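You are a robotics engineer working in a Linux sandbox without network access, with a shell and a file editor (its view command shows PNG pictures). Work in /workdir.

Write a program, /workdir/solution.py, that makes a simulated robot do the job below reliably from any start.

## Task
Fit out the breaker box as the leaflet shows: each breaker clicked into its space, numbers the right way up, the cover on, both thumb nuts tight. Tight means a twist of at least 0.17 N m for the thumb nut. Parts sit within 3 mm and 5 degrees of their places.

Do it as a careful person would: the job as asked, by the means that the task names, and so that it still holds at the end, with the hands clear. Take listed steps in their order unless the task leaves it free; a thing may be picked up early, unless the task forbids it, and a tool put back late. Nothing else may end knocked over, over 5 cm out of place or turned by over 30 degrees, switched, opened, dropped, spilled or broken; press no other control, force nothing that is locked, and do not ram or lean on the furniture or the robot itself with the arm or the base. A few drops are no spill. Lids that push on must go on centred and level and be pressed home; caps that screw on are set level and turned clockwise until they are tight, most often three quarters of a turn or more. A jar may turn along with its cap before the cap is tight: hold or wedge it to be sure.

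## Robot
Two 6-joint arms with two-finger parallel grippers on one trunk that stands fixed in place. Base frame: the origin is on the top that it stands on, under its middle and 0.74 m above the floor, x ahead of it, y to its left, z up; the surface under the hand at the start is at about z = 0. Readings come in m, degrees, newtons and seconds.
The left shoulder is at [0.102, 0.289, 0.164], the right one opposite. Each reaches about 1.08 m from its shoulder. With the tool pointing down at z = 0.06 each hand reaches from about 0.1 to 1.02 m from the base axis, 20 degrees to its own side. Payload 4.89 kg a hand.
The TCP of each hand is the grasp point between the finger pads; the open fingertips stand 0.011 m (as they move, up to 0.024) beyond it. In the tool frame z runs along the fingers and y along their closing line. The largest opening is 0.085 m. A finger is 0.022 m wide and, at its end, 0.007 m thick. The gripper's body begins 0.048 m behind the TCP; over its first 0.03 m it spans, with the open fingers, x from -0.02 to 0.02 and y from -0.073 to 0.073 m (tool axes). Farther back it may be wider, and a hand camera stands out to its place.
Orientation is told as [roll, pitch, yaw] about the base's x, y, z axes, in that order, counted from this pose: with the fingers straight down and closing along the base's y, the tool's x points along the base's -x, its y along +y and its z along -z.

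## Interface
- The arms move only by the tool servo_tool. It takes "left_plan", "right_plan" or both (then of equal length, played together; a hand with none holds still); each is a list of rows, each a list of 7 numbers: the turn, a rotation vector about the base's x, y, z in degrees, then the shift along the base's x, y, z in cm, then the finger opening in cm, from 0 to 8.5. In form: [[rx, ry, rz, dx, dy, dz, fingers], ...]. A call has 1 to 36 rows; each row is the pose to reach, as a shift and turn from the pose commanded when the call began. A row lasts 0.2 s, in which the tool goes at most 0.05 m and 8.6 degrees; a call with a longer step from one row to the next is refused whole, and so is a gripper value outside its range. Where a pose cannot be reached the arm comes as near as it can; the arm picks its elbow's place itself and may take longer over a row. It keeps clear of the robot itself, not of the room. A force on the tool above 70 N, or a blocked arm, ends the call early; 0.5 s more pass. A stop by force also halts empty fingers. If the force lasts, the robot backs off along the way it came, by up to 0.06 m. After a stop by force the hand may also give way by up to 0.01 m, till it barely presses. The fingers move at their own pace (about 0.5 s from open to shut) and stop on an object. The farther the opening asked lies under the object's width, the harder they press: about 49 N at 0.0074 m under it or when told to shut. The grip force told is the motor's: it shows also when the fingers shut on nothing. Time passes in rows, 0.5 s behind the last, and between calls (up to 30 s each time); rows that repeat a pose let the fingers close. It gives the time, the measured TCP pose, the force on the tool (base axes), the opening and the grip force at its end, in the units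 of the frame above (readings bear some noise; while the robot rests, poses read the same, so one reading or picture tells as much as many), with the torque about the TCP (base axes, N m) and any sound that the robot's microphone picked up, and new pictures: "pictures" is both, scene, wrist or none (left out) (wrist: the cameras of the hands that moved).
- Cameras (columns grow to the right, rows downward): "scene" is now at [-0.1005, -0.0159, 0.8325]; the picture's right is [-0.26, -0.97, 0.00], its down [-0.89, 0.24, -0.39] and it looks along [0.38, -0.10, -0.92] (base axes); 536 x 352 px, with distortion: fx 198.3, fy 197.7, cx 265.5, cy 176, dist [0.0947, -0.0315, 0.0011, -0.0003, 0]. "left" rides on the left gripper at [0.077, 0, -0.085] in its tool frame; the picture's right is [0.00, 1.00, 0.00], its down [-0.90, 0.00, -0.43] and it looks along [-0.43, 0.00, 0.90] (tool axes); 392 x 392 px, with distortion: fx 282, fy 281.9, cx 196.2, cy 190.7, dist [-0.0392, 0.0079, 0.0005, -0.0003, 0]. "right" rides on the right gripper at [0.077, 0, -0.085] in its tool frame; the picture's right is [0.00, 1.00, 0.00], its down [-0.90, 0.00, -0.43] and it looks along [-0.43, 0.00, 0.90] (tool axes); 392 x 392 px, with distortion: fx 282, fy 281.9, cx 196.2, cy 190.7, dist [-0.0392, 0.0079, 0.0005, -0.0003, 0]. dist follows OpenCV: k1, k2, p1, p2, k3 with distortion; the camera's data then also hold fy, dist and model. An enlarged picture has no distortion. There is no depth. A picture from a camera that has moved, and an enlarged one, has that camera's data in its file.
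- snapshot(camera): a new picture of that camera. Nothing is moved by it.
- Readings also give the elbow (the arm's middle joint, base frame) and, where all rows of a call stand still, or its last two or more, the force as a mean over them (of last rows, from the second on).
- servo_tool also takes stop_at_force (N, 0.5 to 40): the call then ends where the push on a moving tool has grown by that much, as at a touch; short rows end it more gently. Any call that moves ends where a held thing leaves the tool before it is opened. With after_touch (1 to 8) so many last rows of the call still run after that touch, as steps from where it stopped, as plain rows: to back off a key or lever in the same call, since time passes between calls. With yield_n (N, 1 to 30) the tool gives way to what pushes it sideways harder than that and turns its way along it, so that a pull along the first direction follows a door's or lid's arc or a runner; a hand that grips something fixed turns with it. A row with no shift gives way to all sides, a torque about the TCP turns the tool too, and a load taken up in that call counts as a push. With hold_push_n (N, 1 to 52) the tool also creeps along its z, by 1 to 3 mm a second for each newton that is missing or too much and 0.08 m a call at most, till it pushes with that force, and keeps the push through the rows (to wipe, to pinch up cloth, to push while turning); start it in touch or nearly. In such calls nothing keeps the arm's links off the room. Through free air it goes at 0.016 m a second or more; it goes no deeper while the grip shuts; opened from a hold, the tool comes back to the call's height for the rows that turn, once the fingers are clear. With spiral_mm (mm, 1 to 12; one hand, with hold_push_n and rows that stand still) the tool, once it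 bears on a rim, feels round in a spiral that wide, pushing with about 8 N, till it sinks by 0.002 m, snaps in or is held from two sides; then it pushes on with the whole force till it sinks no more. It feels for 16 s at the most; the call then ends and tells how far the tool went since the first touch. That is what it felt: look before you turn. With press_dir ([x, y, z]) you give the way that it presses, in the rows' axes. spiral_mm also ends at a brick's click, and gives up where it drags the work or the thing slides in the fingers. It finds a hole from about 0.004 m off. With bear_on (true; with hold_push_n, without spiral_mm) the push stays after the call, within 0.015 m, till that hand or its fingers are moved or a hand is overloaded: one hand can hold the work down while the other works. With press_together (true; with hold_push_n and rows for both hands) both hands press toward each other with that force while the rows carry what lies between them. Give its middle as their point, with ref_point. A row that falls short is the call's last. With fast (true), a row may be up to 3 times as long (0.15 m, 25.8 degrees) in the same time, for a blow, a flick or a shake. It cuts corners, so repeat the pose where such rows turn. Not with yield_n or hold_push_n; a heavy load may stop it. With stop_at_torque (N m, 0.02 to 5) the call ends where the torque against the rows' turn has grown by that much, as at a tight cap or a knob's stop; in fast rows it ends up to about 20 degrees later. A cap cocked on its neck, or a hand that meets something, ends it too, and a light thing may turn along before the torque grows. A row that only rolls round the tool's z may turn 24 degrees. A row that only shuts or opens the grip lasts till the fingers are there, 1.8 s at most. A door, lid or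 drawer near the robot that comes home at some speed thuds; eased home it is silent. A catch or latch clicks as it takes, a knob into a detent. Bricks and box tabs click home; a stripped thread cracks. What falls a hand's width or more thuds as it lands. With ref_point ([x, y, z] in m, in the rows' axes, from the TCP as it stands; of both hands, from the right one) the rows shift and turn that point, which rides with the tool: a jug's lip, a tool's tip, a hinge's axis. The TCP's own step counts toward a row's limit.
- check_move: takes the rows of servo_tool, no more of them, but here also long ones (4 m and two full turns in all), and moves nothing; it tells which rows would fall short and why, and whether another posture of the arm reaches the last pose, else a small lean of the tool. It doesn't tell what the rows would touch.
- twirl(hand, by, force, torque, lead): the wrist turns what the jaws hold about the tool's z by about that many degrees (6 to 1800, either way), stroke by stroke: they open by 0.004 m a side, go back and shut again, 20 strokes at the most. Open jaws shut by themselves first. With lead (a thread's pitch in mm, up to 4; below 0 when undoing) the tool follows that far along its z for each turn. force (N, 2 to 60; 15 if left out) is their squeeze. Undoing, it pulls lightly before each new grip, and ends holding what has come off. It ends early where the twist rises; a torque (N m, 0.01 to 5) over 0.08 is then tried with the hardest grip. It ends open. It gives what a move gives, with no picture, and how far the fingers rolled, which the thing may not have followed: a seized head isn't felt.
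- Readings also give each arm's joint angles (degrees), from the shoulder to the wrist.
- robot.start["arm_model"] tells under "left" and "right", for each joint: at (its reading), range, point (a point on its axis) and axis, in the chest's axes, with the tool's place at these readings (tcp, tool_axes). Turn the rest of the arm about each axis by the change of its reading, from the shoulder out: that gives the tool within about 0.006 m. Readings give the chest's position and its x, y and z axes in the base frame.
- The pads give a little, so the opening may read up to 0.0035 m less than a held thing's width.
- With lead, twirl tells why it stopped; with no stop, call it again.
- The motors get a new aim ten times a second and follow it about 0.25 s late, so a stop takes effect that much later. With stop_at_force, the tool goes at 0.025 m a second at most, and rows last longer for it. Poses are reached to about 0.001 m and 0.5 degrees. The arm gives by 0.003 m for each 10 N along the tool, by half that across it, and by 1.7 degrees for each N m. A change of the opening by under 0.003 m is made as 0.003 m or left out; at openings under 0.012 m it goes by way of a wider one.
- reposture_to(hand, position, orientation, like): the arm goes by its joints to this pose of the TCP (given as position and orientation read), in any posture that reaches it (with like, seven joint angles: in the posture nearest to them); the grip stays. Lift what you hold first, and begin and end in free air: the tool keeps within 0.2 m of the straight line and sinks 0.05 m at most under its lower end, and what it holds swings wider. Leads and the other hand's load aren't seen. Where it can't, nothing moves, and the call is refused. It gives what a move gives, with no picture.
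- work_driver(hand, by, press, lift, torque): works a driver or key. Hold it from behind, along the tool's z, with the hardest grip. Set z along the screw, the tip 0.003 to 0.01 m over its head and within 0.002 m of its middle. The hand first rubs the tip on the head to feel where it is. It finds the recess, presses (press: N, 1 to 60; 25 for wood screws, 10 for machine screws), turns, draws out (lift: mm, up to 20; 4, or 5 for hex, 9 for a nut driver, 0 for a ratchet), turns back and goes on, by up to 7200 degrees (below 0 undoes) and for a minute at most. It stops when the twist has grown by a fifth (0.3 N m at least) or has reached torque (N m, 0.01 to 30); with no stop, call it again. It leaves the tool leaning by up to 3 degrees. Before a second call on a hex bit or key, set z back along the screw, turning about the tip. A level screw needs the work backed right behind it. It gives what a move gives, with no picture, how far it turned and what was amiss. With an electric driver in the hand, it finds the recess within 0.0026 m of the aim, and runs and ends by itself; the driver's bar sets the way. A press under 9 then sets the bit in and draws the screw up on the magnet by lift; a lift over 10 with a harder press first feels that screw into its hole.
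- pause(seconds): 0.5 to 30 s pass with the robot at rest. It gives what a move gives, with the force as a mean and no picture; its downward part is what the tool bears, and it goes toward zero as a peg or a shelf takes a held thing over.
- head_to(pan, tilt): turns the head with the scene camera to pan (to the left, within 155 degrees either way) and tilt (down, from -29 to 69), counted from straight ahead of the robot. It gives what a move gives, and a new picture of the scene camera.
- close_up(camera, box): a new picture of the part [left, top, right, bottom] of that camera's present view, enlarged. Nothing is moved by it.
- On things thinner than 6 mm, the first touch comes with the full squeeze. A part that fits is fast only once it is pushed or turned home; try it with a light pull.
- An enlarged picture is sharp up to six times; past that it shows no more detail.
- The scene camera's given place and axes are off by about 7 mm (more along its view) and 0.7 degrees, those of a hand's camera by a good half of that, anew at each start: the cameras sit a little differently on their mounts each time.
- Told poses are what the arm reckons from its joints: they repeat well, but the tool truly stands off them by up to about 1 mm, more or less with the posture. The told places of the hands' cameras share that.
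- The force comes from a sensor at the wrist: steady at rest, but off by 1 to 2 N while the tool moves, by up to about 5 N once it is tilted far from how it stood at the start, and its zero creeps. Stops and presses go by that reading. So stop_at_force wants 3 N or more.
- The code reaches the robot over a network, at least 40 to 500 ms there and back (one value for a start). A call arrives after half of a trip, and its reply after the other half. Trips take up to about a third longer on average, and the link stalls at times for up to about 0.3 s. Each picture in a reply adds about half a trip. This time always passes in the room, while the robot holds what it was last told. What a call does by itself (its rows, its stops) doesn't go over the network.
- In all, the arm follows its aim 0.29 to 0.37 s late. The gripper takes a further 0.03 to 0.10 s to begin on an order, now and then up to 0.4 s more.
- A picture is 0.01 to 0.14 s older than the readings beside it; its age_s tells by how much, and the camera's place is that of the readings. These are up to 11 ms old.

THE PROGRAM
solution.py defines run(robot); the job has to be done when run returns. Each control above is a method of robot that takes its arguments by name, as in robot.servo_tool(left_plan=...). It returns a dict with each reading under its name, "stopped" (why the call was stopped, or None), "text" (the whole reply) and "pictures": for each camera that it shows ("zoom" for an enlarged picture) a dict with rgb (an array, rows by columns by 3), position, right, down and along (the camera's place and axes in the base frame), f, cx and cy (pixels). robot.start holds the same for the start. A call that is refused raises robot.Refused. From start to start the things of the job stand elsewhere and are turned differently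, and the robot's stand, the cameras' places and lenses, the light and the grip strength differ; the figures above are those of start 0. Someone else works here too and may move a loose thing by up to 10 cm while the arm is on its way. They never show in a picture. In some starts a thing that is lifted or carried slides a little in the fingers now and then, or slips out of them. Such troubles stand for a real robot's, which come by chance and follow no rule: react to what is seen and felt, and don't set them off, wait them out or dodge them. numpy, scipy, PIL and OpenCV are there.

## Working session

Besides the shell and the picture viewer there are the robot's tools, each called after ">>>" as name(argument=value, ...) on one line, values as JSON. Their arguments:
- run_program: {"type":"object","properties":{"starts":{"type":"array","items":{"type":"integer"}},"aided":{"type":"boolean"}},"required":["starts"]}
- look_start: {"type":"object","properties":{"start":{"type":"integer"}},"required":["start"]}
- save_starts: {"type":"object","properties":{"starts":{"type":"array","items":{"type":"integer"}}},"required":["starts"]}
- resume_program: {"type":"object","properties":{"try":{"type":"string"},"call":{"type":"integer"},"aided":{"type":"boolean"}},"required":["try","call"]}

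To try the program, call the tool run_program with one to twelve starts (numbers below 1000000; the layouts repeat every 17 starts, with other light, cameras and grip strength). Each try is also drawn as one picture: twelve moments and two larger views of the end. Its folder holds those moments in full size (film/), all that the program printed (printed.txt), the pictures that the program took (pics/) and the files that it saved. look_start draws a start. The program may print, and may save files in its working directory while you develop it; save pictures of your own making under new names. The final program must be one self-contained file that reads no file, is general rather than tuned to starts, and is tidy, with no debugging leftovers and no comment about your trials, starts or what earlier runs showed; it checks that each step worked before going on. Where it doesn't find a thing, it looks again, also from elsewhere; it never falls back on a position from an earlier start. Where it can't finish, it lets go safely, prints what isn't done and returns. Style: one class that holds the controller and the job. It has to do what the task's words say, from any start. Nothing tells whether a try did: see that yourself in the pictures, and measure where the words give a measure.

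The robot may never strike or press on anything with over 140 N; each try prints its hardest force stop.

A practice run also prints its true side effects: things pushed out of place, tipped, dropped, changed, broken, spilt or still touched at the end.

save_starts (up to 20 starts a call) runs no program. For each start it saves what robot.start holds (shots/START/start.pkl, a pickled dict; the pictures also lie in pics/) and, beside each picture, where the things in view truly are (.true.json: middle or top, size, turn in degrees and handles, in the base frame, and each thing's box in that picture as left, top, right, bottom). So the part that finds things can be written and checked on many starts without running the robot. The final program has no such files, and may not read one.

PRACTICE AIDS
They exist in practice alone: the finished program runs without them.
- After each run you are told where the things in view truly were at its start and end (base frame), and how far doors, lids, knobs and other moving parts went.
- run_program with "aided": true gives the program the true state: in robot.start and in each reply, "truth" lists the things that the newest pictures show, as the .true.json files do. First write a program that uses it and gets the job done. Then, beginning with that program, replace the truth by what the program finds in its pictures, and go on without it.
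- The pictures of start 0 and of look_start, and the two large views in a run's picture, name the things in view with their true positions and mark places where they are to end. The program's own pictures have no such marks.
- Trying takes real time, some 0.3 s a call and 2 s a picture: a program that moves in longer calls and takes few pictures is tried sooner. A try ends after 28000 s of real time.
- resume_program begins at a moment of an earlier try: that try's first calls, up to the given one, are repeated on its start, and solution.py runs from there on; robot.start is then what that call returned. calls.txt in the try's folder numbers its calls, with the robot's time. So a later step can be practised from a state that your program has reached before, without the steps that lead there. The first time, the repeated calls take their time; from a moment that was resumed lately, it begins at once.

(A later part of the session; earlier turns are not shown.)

```bash
cd /workdir; ls; wc -l src/*.py solution.py; cat tmp/o7.txt | tail -80; ps aux | grep python | head
```

```text
__pycache__
build.py
dev.py
hooks.py
job.py
mont.py
off.py
pics
runs
shots
solution.py
src
start0
tmp
   442 src/10_core.py
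   170 src/20_models.py
   124 src/30_look.py
   212 src/40_fit.py
   264 src/50_find.py
   212 src/60_grasp.py
   210 src/70_handle.py
   156 src/80_job.py
  1790 solution.py
  3580 total
17 49  gro tilt 0 m1.31 sup 0.65 err 1 | old ['0 m1.30']
17 86  sin tilt 90 m1.52 sup 0.78 err 2 | old ['90 m1.58']
17 141  nut tilt 0 m1.73 sup 0.72 err 1 | old ['0 m1.72']
19 28  dou tilt 0 m1.51 sup 0.68 err 1 | old ['0 m1.51']
19 87  sin tilt 90 m1.48 sup 0.72 err 1 | old ['90 m1.54']
20 34  | old []
20 55  sin tilt 0 m1.51 sup 0.61 err 2 | old ['0 m1.52']
20 73  gro tilt 81 m1.66 sup 0.82 err 1 | old ['81 m1.66']
20 132  cov tilt 1 m1.73 sup 0.84 err 2 | old ['1 m1.73']
22 23  dou tilt 90 m1.75 sup 0.84 err 1 | old ['90 m1.75']
agent     6825  0.0  0.0   4320  2664 ?        S    19:19   0:00 grep python
```

```bash
cd /workdir; cat src/00* 2>/dev/null; cat src/10_core.py
```

```text
"""Fits out a breaker box: seven breakers, the cover and two thumb nuts.

Lengths are in metres unless a name or comment says mm; poses are 4 x 4 matrices in the base frame.
A solid is a rounded cuboid, kept as one row: centre (3), axes (9), half sizes (3), radius (1).
"""
import itertools
from types import SimpleNamespace as Record

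import cv2
import numpy as np
from scipy.spatial.transform import Rotation


class BreakerBoxJob:
    """The controller of the two arms, their cameras' geometry, and the job itself."""

    TOOL_DOWN = np.diag([-1.0, 1.0, -1.0, 1.0])
    CAMERA_MOUNT = np.array([[0, -0.90273, -0.43021, 0.077], [1, 0, 0, 0],
                             [0, -0.43021, 0.90273, -0.085], [0, 0, 0, 1]])
    WIDE = 0.085
    ROW_STEP, ROW_TURN, ROWS_PER_CALL = 0.047, 8.2, 34
    TRAVEL_GAPS, SELF_GAP, HOVER = (0.018, 0.013, 0.015), 0.006, 0.06
    NUT_TORQUE, TIME_LIMIT = 0.26, 5000
    TINTS = ("wood", "grey", "dark", "light", "red", "yellow", "blue", "copper", "brass")
    SPACES = (("ground-fault", -88.9), ("single", -63.5), ("double", -25.4), ("ground-fault", 12.7),
              ("single", 38.1), ("single", 63.5), ("ground-fault", 88.9))
    BREAKERS = ("double", "ground-fault", "single")
    PARTS = {"double": 1, "ground-fault": 3, "single": 3, "cover": 1, "nut": 2}
    AREAS = {"left": (0.0, 0.58, 0.0, 0.56), "middle": (0.03, 0.6, -0.3, 0.3), "right": (-0.08, 0.52, -0.6, -0.05),
             "far left": (0.3, 0.8, 0.1, 0.7), "far right": (0.3, 0.8, -0.7, -0.1), "near": (-0.2, 0.2, -0.35, 0.35)}

    def __init__(self, robot):
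        self.robot = robot
        self.state, self.heard = robot.start, ""
        self.random = np.random.default_rng(0)
        self.arms = [self.make_arm(name) for name in ("left", "right")]
        self.things, self.box, self.box_known = [], None, True
        self.lost, self.unsearched = None, []
        self.surface, self.uneven = None, []
        self.table = self.blocks([(-2000, 2000, -2000, 2000, -100, 0)])
        self.furniture = self.blocks([(500, 900, -700, -120, 400, 520), (455, 900, -1000, -560, 0, 1200),
                                      (-600, 900, -1400, -1020, 0, 1200)])
        self.mast = np.array([self.capsule((0, 0, 0), (0, 0, 0.12), 0.05), *self.blocks([(-40, 60, -25, 25, 90, 170)]),
                              self.capsule((-0.03, 0, 0.16), (-0.15, 0, 0.72), 0.035),
                              self.capsule((-0.15, 0, 0.76), (-0.12, 0, 0.87), 0.08)])
        self.guard = self.blocks([(-8, 8, -49, 49, -40, 2), (-9, 9, -73, 73, -88, -47), (40, 87, -10, 10, -96, -86)])
        self.setup()

    # ------------------------------------------------------------------ geometry

    @staticmethod
    def frame(shift=(0, 0, 0), turn=(0, 0, 0)):
        """A pose from a shift and a rotation vector in degrees."""
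        pose = np.eye(4)
        pose[:3, :3] = cv2.Rodrigues(np.radians(np.array(turn, float)))[0]
        pose[:3, 3] = shift
        return pose

    @staticmethod
    def carry(pose, points):
        return points @ pose[:3, :3].T + pose[:3, 3]

    @staticmethod
    def shifted(pose, shift):
        moved = pose.copy()
        moved[:3, 3] += shift
        return moved

    @staticmethod
    def difference(first, second):
        """The shift and the turn (a rotation vector in degrees) that lead from one pose to another."""
        turn = Rotation.from_matrix(second[:3, :3] @ first[:3, :3].T).as_rotvec(degrees=True)
        return second[:3, 3] - first[:3, 3], turn

    @staticmethod
    def apart(first, second):
        """The distance and the angle in degrees between two poses."""
        cosine = (np.sum(first[:3, :3] * second[:3, :3]) - 1) / 2
        return np.linalg.norm(first[:3, 3] - second[:3, 3]), np.degrees(np.arccos(min(1.0, max(-1.0, cosine))))

    @staticmethod
    def cross(a, b):
        return a[..., [1, 2, 0]] * b[..., [2, 0, 1]] - a[..., [2, 0, 1]] * b[..., [1, 2, 0]]

    @staticmethod
    def unit(vectors):
        return vectors / (np.linalg.norm(vectors, axis=-1, keepdims=True) + 1e-12)

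    @staticmethod
    def blocks(extents):
        """Solids from (x0, x1, y0, y1, z0, z1) in mm."""
        ends = np.array(extents, float).reshape(-1, 3, 2) / 1000
        axes = np.tile(np.eye(3).ravel(), (len(ends), 1))
        return np.column_stack([ends.mean(2), axes, abs(ends[:, :, 1] - ends[:, :, 0]) / 2, np.zeros(len(ends))])

    @staticmethod
    def capsule(start, end, radius):
        half = (np.array(end, float) - start) / 2
        length = np.sqrt(half @ half)
        x, y, z = half / length
        flat = np.hypot(x, y)
        c, s = (x / flat, y / flat) if flat > 1e-6 else (1.0, 0.0)
        return np.array([*(start + half), -s, -z * c, x, c, -z * s, y, 0, flat, z, 0, 0, length, radius])

    def placed(self, pose, solids):
        axes = (pose[:3, :3] @ solids[:, 3:12].reshape(-1, 3, 3)).reshape(-1, 9)
        return np.column_stack([self.carry(pose, solids[:, :3]), axes, solids[:, 12:]])

    def gap(self, first, second, enough=0.04):
        """The least distance between two sets of solids, told up to `enough`; below zero they overlap."""
        turns = second[:, 3:12].reshape(-1, 3, 3)
        local = (first[None, :, :3] - second[:, None, :3]) @ turns
        coarse = np.linalg.norm(np.maximum(abs(local) - second[:, None, 12:15], 0), axis=2)
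        j, i = np.nonzero(coarse - second[:, 15:] - np.linalg.norm(first[:, 12:15], axis=1) - first[:, 15] < enough)
        if not len(i):
            return enough
        axes = np.swapaxes(first[i, 3:12].reshape(-1, 3, 3), 1, 2) @ turns[j]
        centre, own, other = local[j, i][:, None], first[i, None, 12:15], second[j, None, 12:15]
        back = np.swapaxes(axes, 1, 2)
        point = centre
        for _ in range(4):
            point = centre + np.clip((np.clip(point, -other, other) - centre) @ back, -own, own) @ axes
        crossed = self.cross(axes[:, :, None], np.eye(3)).reshape(-1, 9, 3)
        ways = self.unit(np.concatenate([np.broadcast_to(np.eye(3), axes.shape), axes, crossed,
                                         point - np.clip(point, -other, other)], axis=1))
        spread = (abs(ways @ back) * own).sum(2) + (abs(ways) * other).sum(2)
        spans = np.where(abs(ways).max(2) > 0.5, abs((ways * centre).sum(2)) - spread, -1.0)
        return min(enough, (spans.max(1) - first[i, 15] - second[j, 15]).min())

    # ------------------------------------------------------------------ the arms

    def make_arm(self, name):
        model = self.state["arm_model"][name]
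        chest = np.array(self.state["chest position"])
        points, axes = np.array(model["point"]) + chest, np.array(model["axis"])
        arm = Record(name=name, base=points[0], side=np.sign(axes[0, 2]), grip=self.WIDE, load=None,
                     mount=self.CAMERA_MOUNT.copy(), wood=None, failed=[])
        arm.upper = np.linalg.norm(np.cross(points[3] - points[1], axes[1]))
        arm.fore = np.linalg.norm(np.cross(points[4] - points[3], axes[1]))
        arm.offsets = [(points[i] - points[0]) @ axes[1] for i in (1, 3, 5)]
        arm.wrist = abs((points[6] - points[5]) @ axes[5])
        arm.hand = (np.array(model["tcp"]) + chest - points[5]) @ np.array(model["tool_axes"])[2]
        arm.limits = np.radians(np.array(model["range"])[[0, 1, 3, 4, 5, 6]] + [3, -3])
        arm.limits[2, 0], arm.limits[4] = np.radians(20), np.radians([22, 158])
        arm.aim = self.tool(arm)
        return arm

    def reading(self, arm, name):
        return np.array(self.state[f"{arm.name}_{name}"])

    def tool(self, arm):
        pose = self.frame(self.reading(arm, "position"))
        pose[:3, :3] = Rotation.from_euler("xyz", self.reading(arm, "orientation"), degrees=True).as_matrix()
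        return pose @ self.TOOL_DOWN

    def angles(self, arm):
        return np.radians(self.reading(arm, "joint angles")[[0, 1, 3, 4, 5, 6]])

    def other(self, arm):
        return self.arms[arm is self.arms[0]]

    def forward(self, arm, angles):
        """The tool's pose, and the arm's skeleton: its sideways axis, the elbow and the two wrist points."""
        heading = arm.side * angles[0]
        out = np.array([np.cos(heading), np.sin(heading), 0])
        across, up = np.array([-out[1], out[0], 0]), np.array([0, 0, 1.0])
        leans = (angles[1], angles[1] + angles[2], angles[1] + angles[2] - angles[3] + np.pi / 2)
        upper, fore, wrist = (np.cos(lean) * up + np.sin(lean) * out for lean in leans)
        elbow = arm.base + arm.upper * upper
        knuckle = elbow + arm.fore * fore
        centre = knuckle + arm.offsets[2] * across + arm.wrist * wrist
        z = np.sin(angles[4]) * self.cross(across, wrist) + arm.side * np.cos(angles[4]) * across
        x = -np.cos(angles[5]) * wrist - np.sin(arm.side * angles[5]) * self.cross(z, wrist)
        pose = np.eye(4)
        pose[:3] = np.column_stack([x, self.cross(z, x), z, centre + arm.hand * z])
        return pose, (across, elbow, knuckle, centre)

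    def inverse(self, arm, pose):
        """The joint angles for a tool pose, elbow up and clear of limits and singular postures, or None."""
        z = pose[:3, 2]
        centre = pose[:3, 3] - arm.hand * z - arm.base
        radius = np.hypot(centre[0], centre[1])
        if radius < np.hypot(arm.offsets[2], 0.09):
            return None
        heading = np.arctan2(centre[1], centre[0]) - np.arcsin(arm.offsets[2] / radius)
        out = np.array([np.cos(heading), np.sin(heading), 0])
        across = np.array([-out[1], out[0], 0])
        wrist = self.unit(self.cross(z, across))
        knuckle = centre - arm.wrist * wrist
        reach, height = knuckle @ out, knuckle[2]
        cosine = (reach ** 2 + height ** 2 - arm.upper ** 2 - arm.fore ** 2) / (2 * arm.upper * arm.fore)
        if abs(cosine) > 1:
            return None
        elbow = np.arccos(cosine)
        shoulder = np.arctan2(reach, height) - np.arctan2(arm.fore * np.sin(elbow), arm.upper + arm.fore * cosine)
        lean = np.arctan2(-wrist[2], wrist @ out) + np.pi / 2
        angles = np.array([arm.side * ((heading + np.pi) % (2 * np.pi) - np.pi), shoulder, elbow,
                           shoulder + elbow + np.pi / 2 - lean,
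                           np.arctan2(z @ self.cross(across, wrist), arm.side * z @ across),
                           arm.side * np.arctan2(-pose[:3, 0] @ self.cross(z, wrist), -pose[:3, 0] @ wrist)])
        return angles if ((angles > arm.limits[:, 0]) & (angles < arm.limits[:, 1])).all() else None

    def links(self, arm, angles):
        """The tool's pose and the arm's solids: column, shoulder, upper arm, elbow, forearm and four at the wrist."""
        pose, (across, elbow, knuckle, centre) = self.forward(arm, angles)
        inward, z = across * arm.side, pose[:3, 2]
        upper, middle, outer = (offset * across for offset in arm.offsets)
        return pose, np.array([
            self.capsule(arm.base * [1, 1, 0], arm.base + [0, 0, 0.02], 0.065),
            self.capsule(arm.base + 0.04 * inward, arm.base + 0.16 * inward, 0.06),
            self.capsule(arm.base + upper, elbow + upper, 0.052),
            self.capsule(elbow + 0.03 * inward, elbow + 0.15 * inward, 0.06),
            self.capsule(elbow + middle, knuckle + middle, 0.04),
            self.capsule(knuckle - 0.015 * inward, knuckle + outer, 0.042),
            self.capsule(knuckle + outer, centre, 0.042),
            self.capsule(centre - 0.02 * z, centre + 0.1 * z, 0.042),
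            self.capsule(centre + 0.1 * z, centre + 0.14 * z, 0.043)])

    @staticmethod
    def fingertip(opening):
        """How far the fingertips stand beyond the TCP at this opening."""
        return 0.011 + np.sqrt(0.05715 ** 2 - (opening / 2 - 0.005) ** 2) - 0.04313

    def gripper(self, opening):
        """The fingers, their linkage and the camera as solids in the tool's frame."""
        half, tip = opening * 500, self.fingertip(opening) * 1000
        finger = [(-11, 11, half, half + 7.5, tip - 38, tip), (-11, 11, half, half + 14, tip - 40, tip - 20),
                  (-19, 19, half, half + 22, tip - 55, tip - 37), (-14, 14, half, half + 31, tip - 62, tip - 44),
                  (-19, 19, 0, max(half + 31, 52), -70, -46)]
        mirrored = [(a, b, -c, -d, e, f) for a, b, c, d, e, f in finger]
        solids = self.blocks(finger + mirrored + [(-20, 20, -73, 73, -100, -60), (30, 105, -25, 25, -125, -70)])
        solids[-2:, 15] = 0.006
        return solids

    def obstacles(self, *without):
        """The solids of the table, the furniture and all known things but those named or held."""
        left_out = [*without, *(arm.load.thing for arm in self.arms if arm.load)]
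        return np.vstack([self.table, self.furniture] + [
            self.placed(thing.pose, thing.model.solids) for thing in self.things
            if not any(thing is other for other in left_out)])

    def body(self, arm, angles=None):
        pose, links = self.links(arm, self.angles(arm) if angles is None else angles)
        return np.vstack([links, self.placed(pose, self.gripper(self.WIDE))])

    def parked_body(self, arm):
        return self.body(arm, self.parking(arm))

    def room(self, arm, angles, opening, obstacles, held=None, neighbour=None):
        """Three gaps of a posture: of hand and load from the obstacles, of the arm, and of the load from the robot.

        The arm's gap is what is left beyond the margins that the robot's own guard keeps round its links.
        """
        pose, links = self.links(arm, angles)
        hand, guard = self.placed(pose, self.gripper(opening)), np.vstack([links[1:], self.placed(pose, self.guard)])
        neighbour = self.body(self.other(arm)) if neighbour is None else neighbour
        own = min(self.gap(first, second, margin + 0.02) - margin for first, second, margin in (
            (links[1:], obstacles, 0.006), (guard, self.mast, 0.004), (guard, neighbour, 0.015),
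            (guard[4:], links[:3], 0.025), (np.vstack([links[8:], hand]), links[3:5], 0.006)))
        if held is None:
            return self.gap(hand, obstacles), own, 0.04
        load, robot = self.placed(pose, held), np.vstack([links[:5], neighbour])
        housings = robot[[1, 2, 3, 6, 7, 8]] + np.eye(16)[15] * 0.022
        return self.gap(np.vstack([hand, load]), obstacles), own, self.gap(load, np.vstack([robot, housings, self.mast]))

    def parking(self, arm):
        """The posture in which an arm waits behind the work, out of the other's way."""
        return np.radians([-155, -27, 122, 95, 90, 0])

    # ------------------------------------------------------------------ moving

    def call(self, name, **arguments):
        reply = getattr(self.robot, name)(**arguments)
        if "left_position" in reply:
            self.state = reply
        self.heard += "".join(line for line in reply["text"].splitlines() if "heard" in line)
        return reply

    def plan_rows(self, arm, poses):
        """As many of the tool poses as fit into one call, as that call's argument."""
        steps = itertools.takewhile(lambda step: np.linalg.norm(step[1]) < 168,
                                    (self.difference(arm.aim, pose) for pose in poses[:self.ROWS_PER_CALL]))
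        return {f"{arm.name}_plan": [np.r_[turn, shift * 100, arm.grip * 100].tolist() for shift, turn in steps]}

    def play(self, arm, poses, **options):
        """Takes the tool through some poses. Tells whether a force or a touch has stopped it early."""
        while poses:
            rows = self.plan_rows(arm, poses)
            reply, count = self.call("servo_tool", **rows, **options), len(rows[f"{arm.name}_plan"])
            arm.aim, poses = poses[count - 1], poses[count:]
            distance, angle = self.apart(arm.aim, self.tool(arm))
            short = "out of reach" in reply["text"] and (distance > 0.003 or angle > 2)
            if reply["stopped"] or short:
                arm.aim = self.tool(arm)
            if arm.load:
                self.check_grip(arm, "left the tool" in (reply["stopped"] or ""))
            if reply["stopped"]:
                return True
            if short:
                raise RuntimeError(f"the {arm.name} arm fell short of its aim")
        return False

    def reaches(self, arm, *stops):
        """Whether the robot itself holds that the tool can go along straight lines to these poses."""
        poses = [pose for ends in zip((arm.aim, *stops), stops) for pose in self.line(*ends, 0.02)]
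        return "fall short" not in self.call("check_move", **self.plan_rows(arm, poses))["text"]

    def line(self, start, goal, step):
        shift, turn = self.difference(start, goal)
        count = int(max(np.linalg.norm(shift) / step, np.linalg.norm(turn) / self.ROW_TURN)) + 1
        rotation = self.shifted(start, -start[:3, 3])
        return [self.frame(start[:3, 3] + shift * part, turn * part) @ rotation
                for part in np.arange(1, count + 1) / count]

    def slide(self, arm, goal, step=0.03, **options):
        """Moves the tool along a straight line."""
        return self.play(arm, self.line(arm.aim, goal, step) + [goal], **options)

    def set_grip(self, arm, opening):
        arm.grip = min(self.WIDE, max(0.0, opening))
        self.play(arm, [arm.aim] * 2)

    def sweep(self, arm, start, goal):
        """Postures along a straight joint move, each no more than a row from the one before."""
        count = int(np.degrees(abs(goal - start).max()) / self.ROW_TURN) + 1
        while True:
            postures = np.linspace(start, goal, count + 1)
            poses = [self.forward(arm, angles)[0] for angles in postures]
            excess = (np.array([self.apart(*pair) for pair in zip(poses, poses[1:])])
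                      / (self.ROW_STEP, self.ROW_TURN)).max()
            if excess <= 1:
                return list(zip(postures[1:], poses[1:]))
            count = int(count * excess) + 1

    def route(self, arm, goal):
        """Postures to pass on a free way to the goal posture, or None."""
        obstacles, neighbour = self.obstacles(), self.body(self.other(arm))
        held = self.placed(arm.load.pose, arm.load.thing.model.solids) if arm.load else None
        opening = float(self.reading(arm, "opening")) if arm.load else arm.grip
        start = self.angles(arm)

        def gaps(angles):
            return np.array(self.room(arm, angles, opening, obstacles, held, neighbour))

        def free(first, second):
            needed = np.minimum(self.TRAVEL_GAPS, np.minimum(gaps(first), gaps(second)) - 0.002)
            postures = np.linspace(first, second, int(np.degrees(abs(second - first).max()) / 3) + 3)[1:-1]
            return all((gaps(angles) >= needed).all() for angles in self.random.permutation(postures))

        def moved(angles, shift):
            return self.inverse(arm, self.shifted(self.forward(arm, angles)[0], shift))

        def roomy(angles):
            return angles is not None and (gaps(angles) >= least).all()

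        def length(way):
            places = np.array([self.forward(arm, angles)[0][:3, 3] for angles in way])
            steps = np.linalg.norm(np.diff(places, axis=0), axis=1) + 0.15 * abs(np.diff(way, axis=0)).max(1)
            return steps.sum() + (3 * places[:, 2].max() if arm.load else 0)

        def ways():
            for up, down in itertools.product((0, 0.025, 0.05, 0.09), repeat=2):
                yield [moved(start, (0, 0, up))] * (up > 0) + [moved(goal, (0, 0, down))] * (down > 0)

        def detours(width):
            for _ in range(1200 if arm.load else 300):
                first, last = (moved(end, (0, 0, self.random.choice((0, 0.03, 0.06)) * width)) for end in (start, goal))
                share = np.clip(self.random.uniform(0.2, 0.8) + self.random.normal(0, 0.05 * width, 6), 0, 1)
                if first is not None and last is not None:
                    middle = first + share * (last - first)
                    middle[5] = first[5] + self.random.uniform() * (last[5] - first[5])
                    if width > 1 and self.random.uniform() < 0.5:
                        middle[1:5] = self.parking(arm)[1:5]
                    yield [first, moved(middle, self.random.normal(0, (0.09, 0.09, 0.015 * width))), last]

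        least = np.clip(np.minimum(gaps(start), gaps(goal)) - 0.002, 0.001, self.TRAVEL_GAPS)
        for choices in (itertools.chain(ways(), detours(1)), detours(3)):
            whole = [[start, *stops, goal] for stops in choices if all(angles is not None for angles in stops)]
            for way in sorted(whole, key=length):
                way = way[:1] + [second for first, second in zip(way, way[1:]) if abs(second - first).max() > 1e-4]
                if all(map(roomy, way[1:-1])) and all(map(free, way, way[1:])):
                    return way
        return self.explore(arm, start, goal, roomy, free)

    def explore(self, arm, start, goal, roomy, free):
        """Grows free ways from both ends toward random postures till two can be joined, then cuts the corners."""
        trees = [[start]], [[goal]]
        for turn in range(1000):
            aim = self.random.normal(start + self.random.uniform(0, 1, 6) * (goal - start), 0.45)
            branch = min(trees[turn % 2], key=lambda way: np.linalg.norm(way[-1] - aim))
            stride = self.random.uniform(0.1, 0.5) * self.unit(aim - branch[-1])
            pose = self.forward(arm, branch[-1] + stride)[0]
            step = self.inverse(arm, pose) if pose[2, 2] < -0.2 and pose[2, 3] < 0.4 else None
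            if not roomy(step) or not free(branch[-1], step):
                continue
            trees[turn % 2].append(branch + [step])
            other = min(trees[1 - turn % 2], key=lambda way: np.linalg.norm(way[-1] - step))
            if free(step, other[-1]):
                stops = other + [step] + branch[::-1] if turn % 2 else branch + [step] + other[::-1]
                way = [stops.pop(0)]
                while stops:
                    skip = next((k for k in range(len(stops) - 1, 0, -1) if free(way[-1], stops[k])), 0)
                    way, stops = way + [stops[skip]], stops[skip + 1:]
                return way
        return None

    def travel(self, arm, goal):
        """Takes the arm through free air to a posture; the other arm is parked first."""
        other = self.other(arm)
        if goal is not None and not self.parked(other) and not np.allclose(goal, self.parking(arm)):
            self.park(other)
        way = None if goal is None else self.route(arm, goal)
        if way is None:
            raise RuntimeError(f"the {arm.name} arm has no free way")
        poses = []
        for first, second in zip(way, way[1:]):
            poses += [pose for _, pose in self.sweep(arm, first, second)]
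            poses.append(poses[-1])
        arm.aim = self.tool(arm) if self.apart(arm.aim, self.tool(arm))[0] > 0.003 else arm.aim
        if poses and self.play(arm, self.line(arm.aim, poses[0], self.ROW_STEP) + poses[1:]):
            raise RuntimeError(f"the {arm.name} arm was stopped on its way")

    def parked(self, arm):
        return abs(self.angles(arm) - self.parking(arm)).max() < 0.1

    def park(self, arm):
        if not self.parked(arm):
            self.travel(arm, self.parking(arm))

    def draw_in(self, arm):
        """Pulls a hand back toward its own base, over things that have not been seen yet.

        A hand beyond the rail on the right, which passes between its camera and its wrist, first slides off the end.
        """
        x, y, _ = arm.aim[:3, 3]
        if x > 0.575 and y < -0.05:
            for stop in ((x, y, 0.312), (x, -0.03, 0.312), (0.45, -0.03, 0.312)):
                if self.slide(arm, self.shifted(arm.aim, stop - arm.aim[:3, 3]), step=0.02, stop_at_force=10):
                    raise RuntimeError(f"the {arm.name} hand met something beside the rail")
        out = (arm.aim[:3, 3] - arm.base) * [1, 1, 0]
        back = self.unit(out) * max(0.0, np.linalg.norm(out) - 0.33)
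        self.slide(arm, self.shifted(arm.aim, -back + [0, 0, max(0.0, 0.29 - arm.aim[2, 3])]), step=0.04)
```

```bash
cd /workdir; cat src/20_models.py src/30_look.py
```

```text
    # ------------------------------------------------------------------ models of the parts (mm)

    @staticmethod
    def rectangle(x0, x1, y0, y1):
        return [(x0, y0), (x1, y0), (x1, y1), (x0, y1)]

    @staticmethod
    def circle(x, y, radius, sides=12):
        angles = np.arange(sides) * 2 * np.pi / sides
        return list(np.column_stack([x + radius * np.cos(angles), y + radius * np.sin(angles)]))

    def prism(self, outline, low, high, axis=2, bevel=0.0, parts="tsb", shine=0):
        """Edges of an extruded counter-clockwise outline: its top, sides and bottom.

        An edge is a row of: start, end, the normals of its two faces, its bevel, and how much
        lighter its inside is known to be. A flat outline with only a top is a print on a face.
        """
        order = np.roll([0, 1, 2], axis + 1)
        corners, up = np.array(outline, float), np.array([0, 0, 1.0])
        steps = self.unit(np.roll(corners, -1, 0) - corners)
        normals = np.column_stack([steps[:, 1], -steps[:, 0], np.zeros(len(steps))])
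        edges = []
        for i, (a, b) in enumerate(zip(corners, np.roll(corners, -1, 0))):
            convex = self.cross(normals[i - 1], normals[i])[2] > 0
            choices = {"t": ((*a, high), (*b, high), up, normals[i] if high > low else up, bevel),
                       "s": ((*a, low), (*a, high), normals[i - 1], normals[i], bevel * convex),
                       "b": ((*b, low), (*a, low), -up, normals[i], bevel)}
            for part in parts:
                edges.append([*np.array(choices[part][:4])[:, order].ravel(), choices[part][4], shine])
        return edges

    def patch(self, tint, xs, ys, zs, normal=(0, 0, 1), weight=1.0):
        """Spots of one colour on a grid: place, normal, colour and weight."""
        return [[*point, *normal, self.TINTS.index(tint), weight] for point in itertools.product(xs, ys, zs)]

    def model(self, blocks, edges, spots, spacing, **traits):
        """A model with its edges cut into marks: place, direction, two normals, bevel and shine.

        Its traits tell how to search for it: the ways it rests, the turns and the step to try, and
        how far from these it may then lie (mm along and degrees about the base's axes). `slack` is
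        the same for a part in the fingers, and `twin` leads to the pose that looks nearly alike.
        `faces` are the directions that may point up when it is set down; a fall tips it by up to `tips`.
        `handles` are cuboids (centre, turn, half sizes) that can be pinched along their own y.
        """
        marks = []
        for edge in np.array(edges, float):
            way = edge[3:6] - edge[:3]
            count = int(np.linalg.norm(way) / spacing) + 1
            marks += [[*(edge[:3] + way * part) / 1000, *self.unit(way), *edge[6:12], edge[12] / 1000, edge[13]]
                      for part in np.arange(1, count + 1) / (count + 1)]
        spots = np.array(spots, float) / [1000, 1000, 1000, 1, 1, 1, 1, 1]
        marks = np.array(marks)
        middle = (marks[:, :3].min(0) + marks[:, :3].max(0)) / 2
        return Record(solids=self.blocks(blocks), marks=marks, spots=spots, middle=middle, **traits)

    def breaker_model(self, half, body, lever):
        side = [(-38, 0), (38, 0), (38, 45), (22, 45), (22, 60), (-22, 60), (-22, 45), (-38, 45)]
        toggle = half - 6.6
        edges = (self.prism(side, -half, half, axis=0, bevel=0.9)
                 + self.prism(self.rectangle(-toggle, toggle, -3.5, 7), 60, 69, bevel=0.9, parts="ts")
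                 + self.prism(self.rectangle(-9, 9, -18.5, -9.5), 60, 60, parts="t", shine=1))
        across = (4 - half, half - 4)
        spots = (self.patch(body, across, (-33, 33), [45]) + self.patch(body, across, [-5, 10], [60], weight=0.5)
                 + self.patch(body, across, (-30, 0, 30), [0], (0, 0, -1))
                 + self.patch(lever, [0], [2], [69], weight=2))
        for way in (-1, 1):
            spots += (self.patch(body, [way * half], (-33, 0, 33), (5, 40), (way, 0, 0))
                      + self.patch(body, [way * half], (-17, 17), [55], (way, 0, 0))
                      + self.patch(body, across, [way * 38], (6, 39), (0, way, 0))
                      + self.patch(lever, [way * toggle], [2], [65], (way, 0, 0), weight=2)
                      + self.patch(lever, [0], [1.75 + way * 5.25], [65], (0, way, 0)))
        blocks = [(-half, half, -38, 38, 0, 45), (-half, half, -22, 22, 45, 60), (-toggle, toggle, -3.5, 7, 60, 69)]
        rests = [self.frame((0, 0, height / 1000 + 0.005), turn) @ self.frame((0, 0, -0.028))
                 for height, turn in ((28, (0, 0, 0)), (half, (0, 90, 0)), (38, (90, 0, 0)))]
        handles = [((0, 0, 22.5), (0, 0, 0), (half, 38, 22.5)), ((0, 0, 52.5), (0, 0, 0), (half, 22, 7.5)),
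                   ((0, 0, 22.5), (0, 0, 90), (38, half, 22.5)), ((0, 0, 30), (0, 0, 90), (22, half, 30)),
                   *(((0, y, 22.5), (90, 0, 0), (half, 22.5, 8)) for y in (-30, 30))]
        return self.model(blocks, edges, spots, 3.5, rests=rests, yaws=range(0, 360, 10), step=0.006,
                          spread=(6, 6, 5, 8, 8, 8), flat=2.5, slack=(2, 0.1, 2, 0.1, 3, 0.1),
                          twin=self.frame(turn=(0, 0, 180)), grasps=self.breaker_grasps(half), tips=180,
                          faces=[(0, 0, 1), (1, 0, 0), (-1, 0, 0), (0, 1, 0), (0, -1, 0)], handles=handles)

    def box_model(self):
        edges = (self.prism(self.rectangle(-125, 125, -85, 85), 0, 55)
                 + self.prism(self.rectangle(-122, 122, -82, 82)[::-1], 3, 55, parts="t"))
        spots = self.patch("copper", np.arange(-76.2, 77, 25.4), [16], [11], weight=2)
        for _, x in self.SPACES:
            edges += self.prism(self.rectangle(x - 10, x + 10, -26, -10), 11, 11, parts="t", shine=1)
            spots += self.patch("light", [x], [-18], [11], weight=2)
        spots += self.patch("grey", (-115, -60, 0, 60, 115), (-75, 75), [55])
        blocks = [(-125, 125, -85, 85, 0, 3), (-110, 110, -45, 45, 0, 11)]
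        for way in (-1, 1):
            blocks += [(122 * way, 125 * way, -85, 85, 0, 55), (-125, 125, 82 * way, 85 * way, 0, 55),
                       (-104, 104, 38.3 * way, 45 * way, 0, 27), (-5, 5, 63 * way, 73 * way, 0, 55),
                       (-3, 3, 65 * way, 71 * way, 55, 67)]
        return self.model(blocks, edges, spots, 5, rests=[np.eye(4)], yaws=range(0, 360, 5), step=0.007,
                          spread=(10, 10, 2, 0.3, 0.3, 5), flat=5)

    def cover_model(self):
        edges = (self.prism(self.rectangle(-125, 125, -85, 85), 0, 2, parts="t")
                 + self.prism(self.rectangle(-102.4, 102.4, -22.9, 22.9)[::-1], 0, 2, parts="t"))
        spots = (self.patch("grey", (-115, -60, 0, 60, 115), (-78, -30, 30, 78), [2])
                 + self.patch("wood", (-95, 0, 95), (-8, 8), [0]))
        blocks = []
        for way in (-1, 1):
            edges += (self.prism(self.rectangle(60 * way - 25, 60 * way + 25, 55 * way - 11, 55 * way + 11), 2, 2,
                                 parts="t")
                      + self.prism(self.circle(0, 68 * way, 4.3), 2, 2, parts="t")
                      + self.prism(self.rectangle(123.5 * way - 1.5, 123.5 * way + 1.5, -30, 30), 2, 26, parts="t"))
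            spots += self.patch("red", 60 * way + np.array([-22, 22]), [55 * way + 6], [2])
            blocks += [(-125, 125, 22.9 * way, 85 * way, 0, 2), (102.4 * way, 125 * way, -85, 85, 0, 2),
                       (122 * way, 125 * way, -30, 30, 0, 26)]
        return self.model(blocks, edges, spots, 5, rests=[self.frame((0, 0, 0.02))], yaws=range(0, 360, 5),
                          step=0.007, spread=(10, 10, 8, 3, 3, 5), flat=0.6, slack=(2, 0.2, 2, 2, 2, 0.2),
                          twin=np.eye(4), grasps=self.cover_grasps(), tips=40, faces=[(0, 0, 1)],
                          handles=[((x, 0, 14), (0, 0, 90), (30, 1.5, 12)) for x in (-123.5, 123.5)])

    def nut_model(self):
        """A knurled disc on a narrower collar; it rests upright, aslant on the collar, on its side or on its top."""
        edges = (self.prism(self.circle(0, 0, 12.25, 24), 6, 16, bevel=0.5, parts="tb")
                 + self.prism(self.circle(0, 0, 7.5, 16), 0, 6, parts="b")
                 + self.prism(self.circle(0, 0, 3.1), 0, 16, parts="tb", shine=-1))
        spots = self.patch("dark", [0], [0], [16]) + self.patch("dark", [0], [0], [0], (0, 0, -1))
        for x, y in self.circle(0, 0, 1, 8):
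            spots += (self.patch("brass", [8.5 * x], [8.5 * y], [16])
                      + self.patch("brass", [9.5 * x], [9.5 * y], [6], (0, 0, -1))
                      + self.patch("brass", [12.2 * x], [12.2 * y], [11], (x, y, 0), 0.5))
        blocks = [(-12, 12, -5, 5, 6, 16), (-5, 5, -12, 12, 6, 16), (-9, 9, -9, 9, 6, 16), (-6, 6, -6, 6, 0, 6)]
        rests = [self.frame((0, 0, height), (tilt, 0, 0)) @ self.frame((0, 0, -0.008))
                 for height, tilt in ((0.012, 0), (0.015, 50), (0.016, 90), (0.012, 180))]
        handles = [((0, 0, 11), (0, 0, spin), (4, 12.5, 5)) for spin in range(0, 180, 15)]
        handles += [((0, 0, 8), (90, 0, 0), (6, 8, 6))] * 3
        return self.model(blocks, edges, spots, 3, rests=rests, yaws=range(0, 360, 20), step=0.004, handles=handles,
                          spread=(4, 4, 5, 1.2, 1.2, 5), flat=14, slack=(2, 0.2, 0.5, 0.1, 0.7, 0.1),
                          twin=self.frame((0, 0, 0.022), (180, 0, 0)), grasps=self.nut_grasps(), tips=180,
                          faces=[(0, 0, 1), (0, 0, -1)] + [(x, y, 0) for x, y in self.circle(0, 0, 1)])

    def leaflet_model(self):
        """The leaflet in a frame that leans with its face: x across, y up the face from its lower edge."""
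        edges = self.prism(self.rectangle(-210, 210, 0, 297), 0, 0, parts="t")
        spots = self.patch("light", np.linspace(-200, 200, 5), (8, 140, 245), [0])
        return self.model([(-210, 210, 0, 300, -10, 0), (-210, 210, 0, 220, -160, 0)], edges, spots, 12,
                          rests=[self.frame((0, 0, 0.005), (61.3, 0, 0))], yaws=range(-120, -59, 3), step=0.01,
                          spread=(15, 15, 0.1, 0.1, 0.1, 4), flat=0)

    def joined(self, parts):
        """One model from (pose, model) pairs."""
        def moved(pose, rows, directions):
            rows = rows.copy()
            rows[:, :3] = self.carry(pose, rows[:, :3])
            for k in directions:
                rows[:, k:k + 3] = rows[:, k:k + 3] @ pose[:3, :3].T
            return rows
        return Record(solids=np.vstack([self.placed(pose, model.solids) for pose, model in parts]),
                      marks=np.vstack([moved(pose, model.marks, (3, 6, 9)) for pose, model in parts]),
                      spots=np.vstack([moved(pose, model.spots, (3,)) for pose, model in parts]))

    def setup(self):
        self.models = {"double": self.breaker_model(25.1, "dark", "red"),
                       "ground-fault": self.breaker_model(12.4, "light", "yellow"),
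                       "single": self.breaker_model(12.4, "dark", "blue"), "box": self.box_model(),
                       "cover": self.cover_model(), "nut": self.nut_model(), "leaflet": self.leaflet_model()}
        self.head = Record(name="scene", mount=np.eye(4), wood=None)

    def add(self, kind, pose):
        thing = Record(kind=kind, model=self.models[kind], pose=pose, seat=None, inspected=None, sure=False,
                       moved=False, failures=0)
        self.things.append(thing)
        return thing

    # ------------------------------------------------------------------ taking pictures

    def picture(self, camera, around=None):
        """A view from a hand's or the head's camera, enlarged to the given points if there are any."""
        lens = self.robot.start["pictures"][camera.name]
        size = np.array(lens["rgb"].shape[1::-1])
        low, high = np.zeros(2), size
        if around is not None:
            whole = Record(camera=camera, holder=self.holder(camera), focal=lens["f"], centre=(lens["cx"], lens["cy"]))
            pixels = self.project(whole, around)[0]
            half = np.minimum(1, max((np.ptp(pixels, axis=0) / size).max(), 1 / 6)) * size / 2
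            middle = np.clip((pixels.min(0) + pixels.max(0)) / 2, half, size - half)
            low, high = middle - half, middle + half
        shot = self.call("close_up", camera=camera.name, box=[round(v) for v in (*low, *high)])["pictures"]["zoom"]
        view = Record(camera=camera, holder=self.holder(camera), focal=shot["f"], centre=(shot["cx"], shot["cy"]),
                      rgb=shot["rgb"], robot=np.vstack([self.mast[:-1]] + [self.body(arm) for arm in self.arms
                                                                           if arm is not camera]))
        if camera is not self.head:
            fingers = self.gripper(float(self.reading(camera, "opening")))[:-1]
            view.robot = np.vstack([view.robot, self.links(camera, self.angles(camera))[1][:5],
                                    self.placed(view.holder, fingers)])
        return self.develop(view)

    def develop(self, view):
        """Adds the picture's tones, for edges, and its colours as told from those of the wooden top."""
        rgb = cv2.GaussianBlur(view.rgb.astype(np.float32), (0, 0), 0.7)
        view.size = np.array(rgb.shape[1::-1])
        view.tone = np.sqrt(rgb + 6) @ np.array([[0.3, 1.2, -0.6], [0.45, 0, 1.2], [0.25, -1.2, -0.6]], np.float32)
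        red, green, blue = np.log(rgb + 8).transpose(2, 0, 1)
        light, warm, yellow = (red + green + blue) / 3, red - blue, 2 * green - red - blue
        lit = light > np.log(60)
        if view.camera.wood is None:
            wood = lit & (abs(warm - np.percentile(warm[lit], 80)) < 0.12)
            view.camera.wood = [np.median(channel[wood]) for channel in (light, warm, yellow)]
        warm, yellow = warm - view.camera.wood[1], yellow - view.camera.wood[2]
        wood = lit & (abs(warm) < 0.1)
        light = light - (np.median(light[wood]) if wood.mean() > 0.1 else view.camera.wood[0])
        view.colours = np.dstack([0.6 * light, warm, 0.7 * yellow])
        grey = (-warm - 0.17) / 0.1
        tints = {"wood": (0.17 - abs(warm)) / 0.1, "grey": grey,
                 "dark": np.maximum(np.minimum(grey, (-light - 0.25) / 0.2), (-light - 0.75) / 0.3),
                 "light": np.minimum((-warm - 0.12) / 0.1, (light + 0.6) / 0.25),
                 "red": (-yellow - 0.25) / 0.15, "yellow": np.minimum(yellow - 0.2, warm - 0.15) / 0.15,
                 "blue": (-warm - 0.6) / 0.15, "copper": (warm - 0.15) / 0.15,
                 "brass": np.minimum(yellow - 0.12, warm - 0.1) / 0.08}
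        view.tints = np.clip(np.dstack([tints[name] for name in self.TINTS]), -1, 1)
        return view

    def holder(self, camera):
        """The pose of what carries a camera."""
        return self.head.pose if camera is self.head else self.tool(camera)

    def turn_head(self, pan, tilt):
        shot = self.call("head_to", pan=pan, tilt=tilt)["pictures"]["scene"]
        self.head.pose = np.eye(4)
        self.head.pose[:3] = np.column_stack([shot[key] for key in ("right", "down", "along", "position")])

    @staticmethod
    def eye(view):
        return view.holder @ view.camera.mount

    def project(self, view, points):
        """Pixels and depths of points in the base frame."""
        eye = self.eye(view)
        local = (points - eye[:3, 3]) @ eye[:3, :3]
        depth = np.maximum(local[..., 2], 1e-3)
        return view.focal * local[..., :2] / depth[..., None] + view.centre, depth

    @staticmethod
    def sample(image, pixels):
        """An image's values between its pixels; zero outside."""
        grid = pixels.astype(np.float32).reshape(len(pixels), -1, 2)
        values = cv2.remap(image, grid, None, cv2.INTER_LINEAR)
        return values.reshape(pixels.shape[:-1] + image.shape[2:])

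    @staticmethod
    def hidden(eye, points, solids, margin):
        """Which points have one of the solids, grown by the margin, between them and the eye."""
        turns = solids[:, 3:12].reshape(-1, 3, 3)
        start = (points[None] - solids[:, None, :3]) @ turns
        way = (eye - solids[:, None, :3]) @ turns - start + 1e-12
        half = (solids[:, 12:15] + solids[:, 15:] * [1, 1, 0.7] + margin)[:, None]
        near, far = (-np.sign(way) * half - start) / way, (np.sign(way) * half - start) / way
        miss = abs(start[..., 0] * way[..., 1] - start[..., 1] * way[..., 0]) / np.hypot(way[..., 0], way[..., 1])
        beside_round = (solids[:, 15:] > 0) & (miss > half[..., 0])
        return ((np.maximum(near.max(2), 0) < np.minimum(far.min(2), 1)) & ~beside_round).any(0)

    def viewpoint(self, arm, target, distance, earlier, sight_angle=30, tool_angle=0):
        """The nearest free posture that shows the target, from another side than the earlier views."""
        now, obstacles, neighbour = self.angles(arm), self.obstacles(), self.parked_body(self.other(arm))
        choices = []
        for yaw, tilt in itertools.product(range(0, 360, 20), itertools.product((0, 25, -25), (-10, 3, 22), [0])):
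            pose = self.frame(turn=(0, 0, yaw)) @ self.frame(turn=tilt) @ self.TOOL_DOWN
            eye = pose @ arm.mount
            sight = self.unit(eye[:3, :3] @ (0, -0.08, 1))
            pose[:3, 3] = target - distance * sight - eye[:3, 3]
            fresh = all(sight @ self.unit(target - self.eye(view)[:3, 3])
                        < np.cos(np.radians(sight_angle)) and self.apart(pose, view.holder)[1] > tool_angle
                        for view in earlier)
            angles = self.inverse(arm, pose) if fresh else None
            if angles is not None:
                lean = np.degrees(np.arccos(-sight[2]))
                choices.append((np.linalg.norm(angles - now) + abs(lean - 24) / 30, angles, sight))

        def clear(angles, sight):
            beam = self.capsule(target - 0.05 * sight, target - (distance - 0.05) * sight, 0.015)[None]
            robot = np.vstack([self.mast, neighbour, self.links(arm, angles)[1][:5]])
            hand, own, _ = self.room(arm, angles, self.WIDE, obstacles, neighbour=neighbour)
            return hand > 0.025 and own > 0.015 and self.gap(beam, robot) > 0

        good = (angles for _, angles, sight in sorted(choices, key=lambda choice: choice[0]) if clear(angles, sight))
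        return next((angles for angles in itertools.islice(good, 4) if self.route(arm, angles)), None)

    def look(self, arm, target, distance, count, **wishes):
        """Views of a point from as many sides as asked for and as can be had."""
        self.park(self.other(arm))
        views, arm.grip = [], self.WIDE
        for _ in range(count):
            angles = self.viewpoint(arm, np.array(target), distance, views, **wishes)
            if angles is not None:
                self.travel(arm, angles)
                views.append(self.picture(arm))
        return views
```

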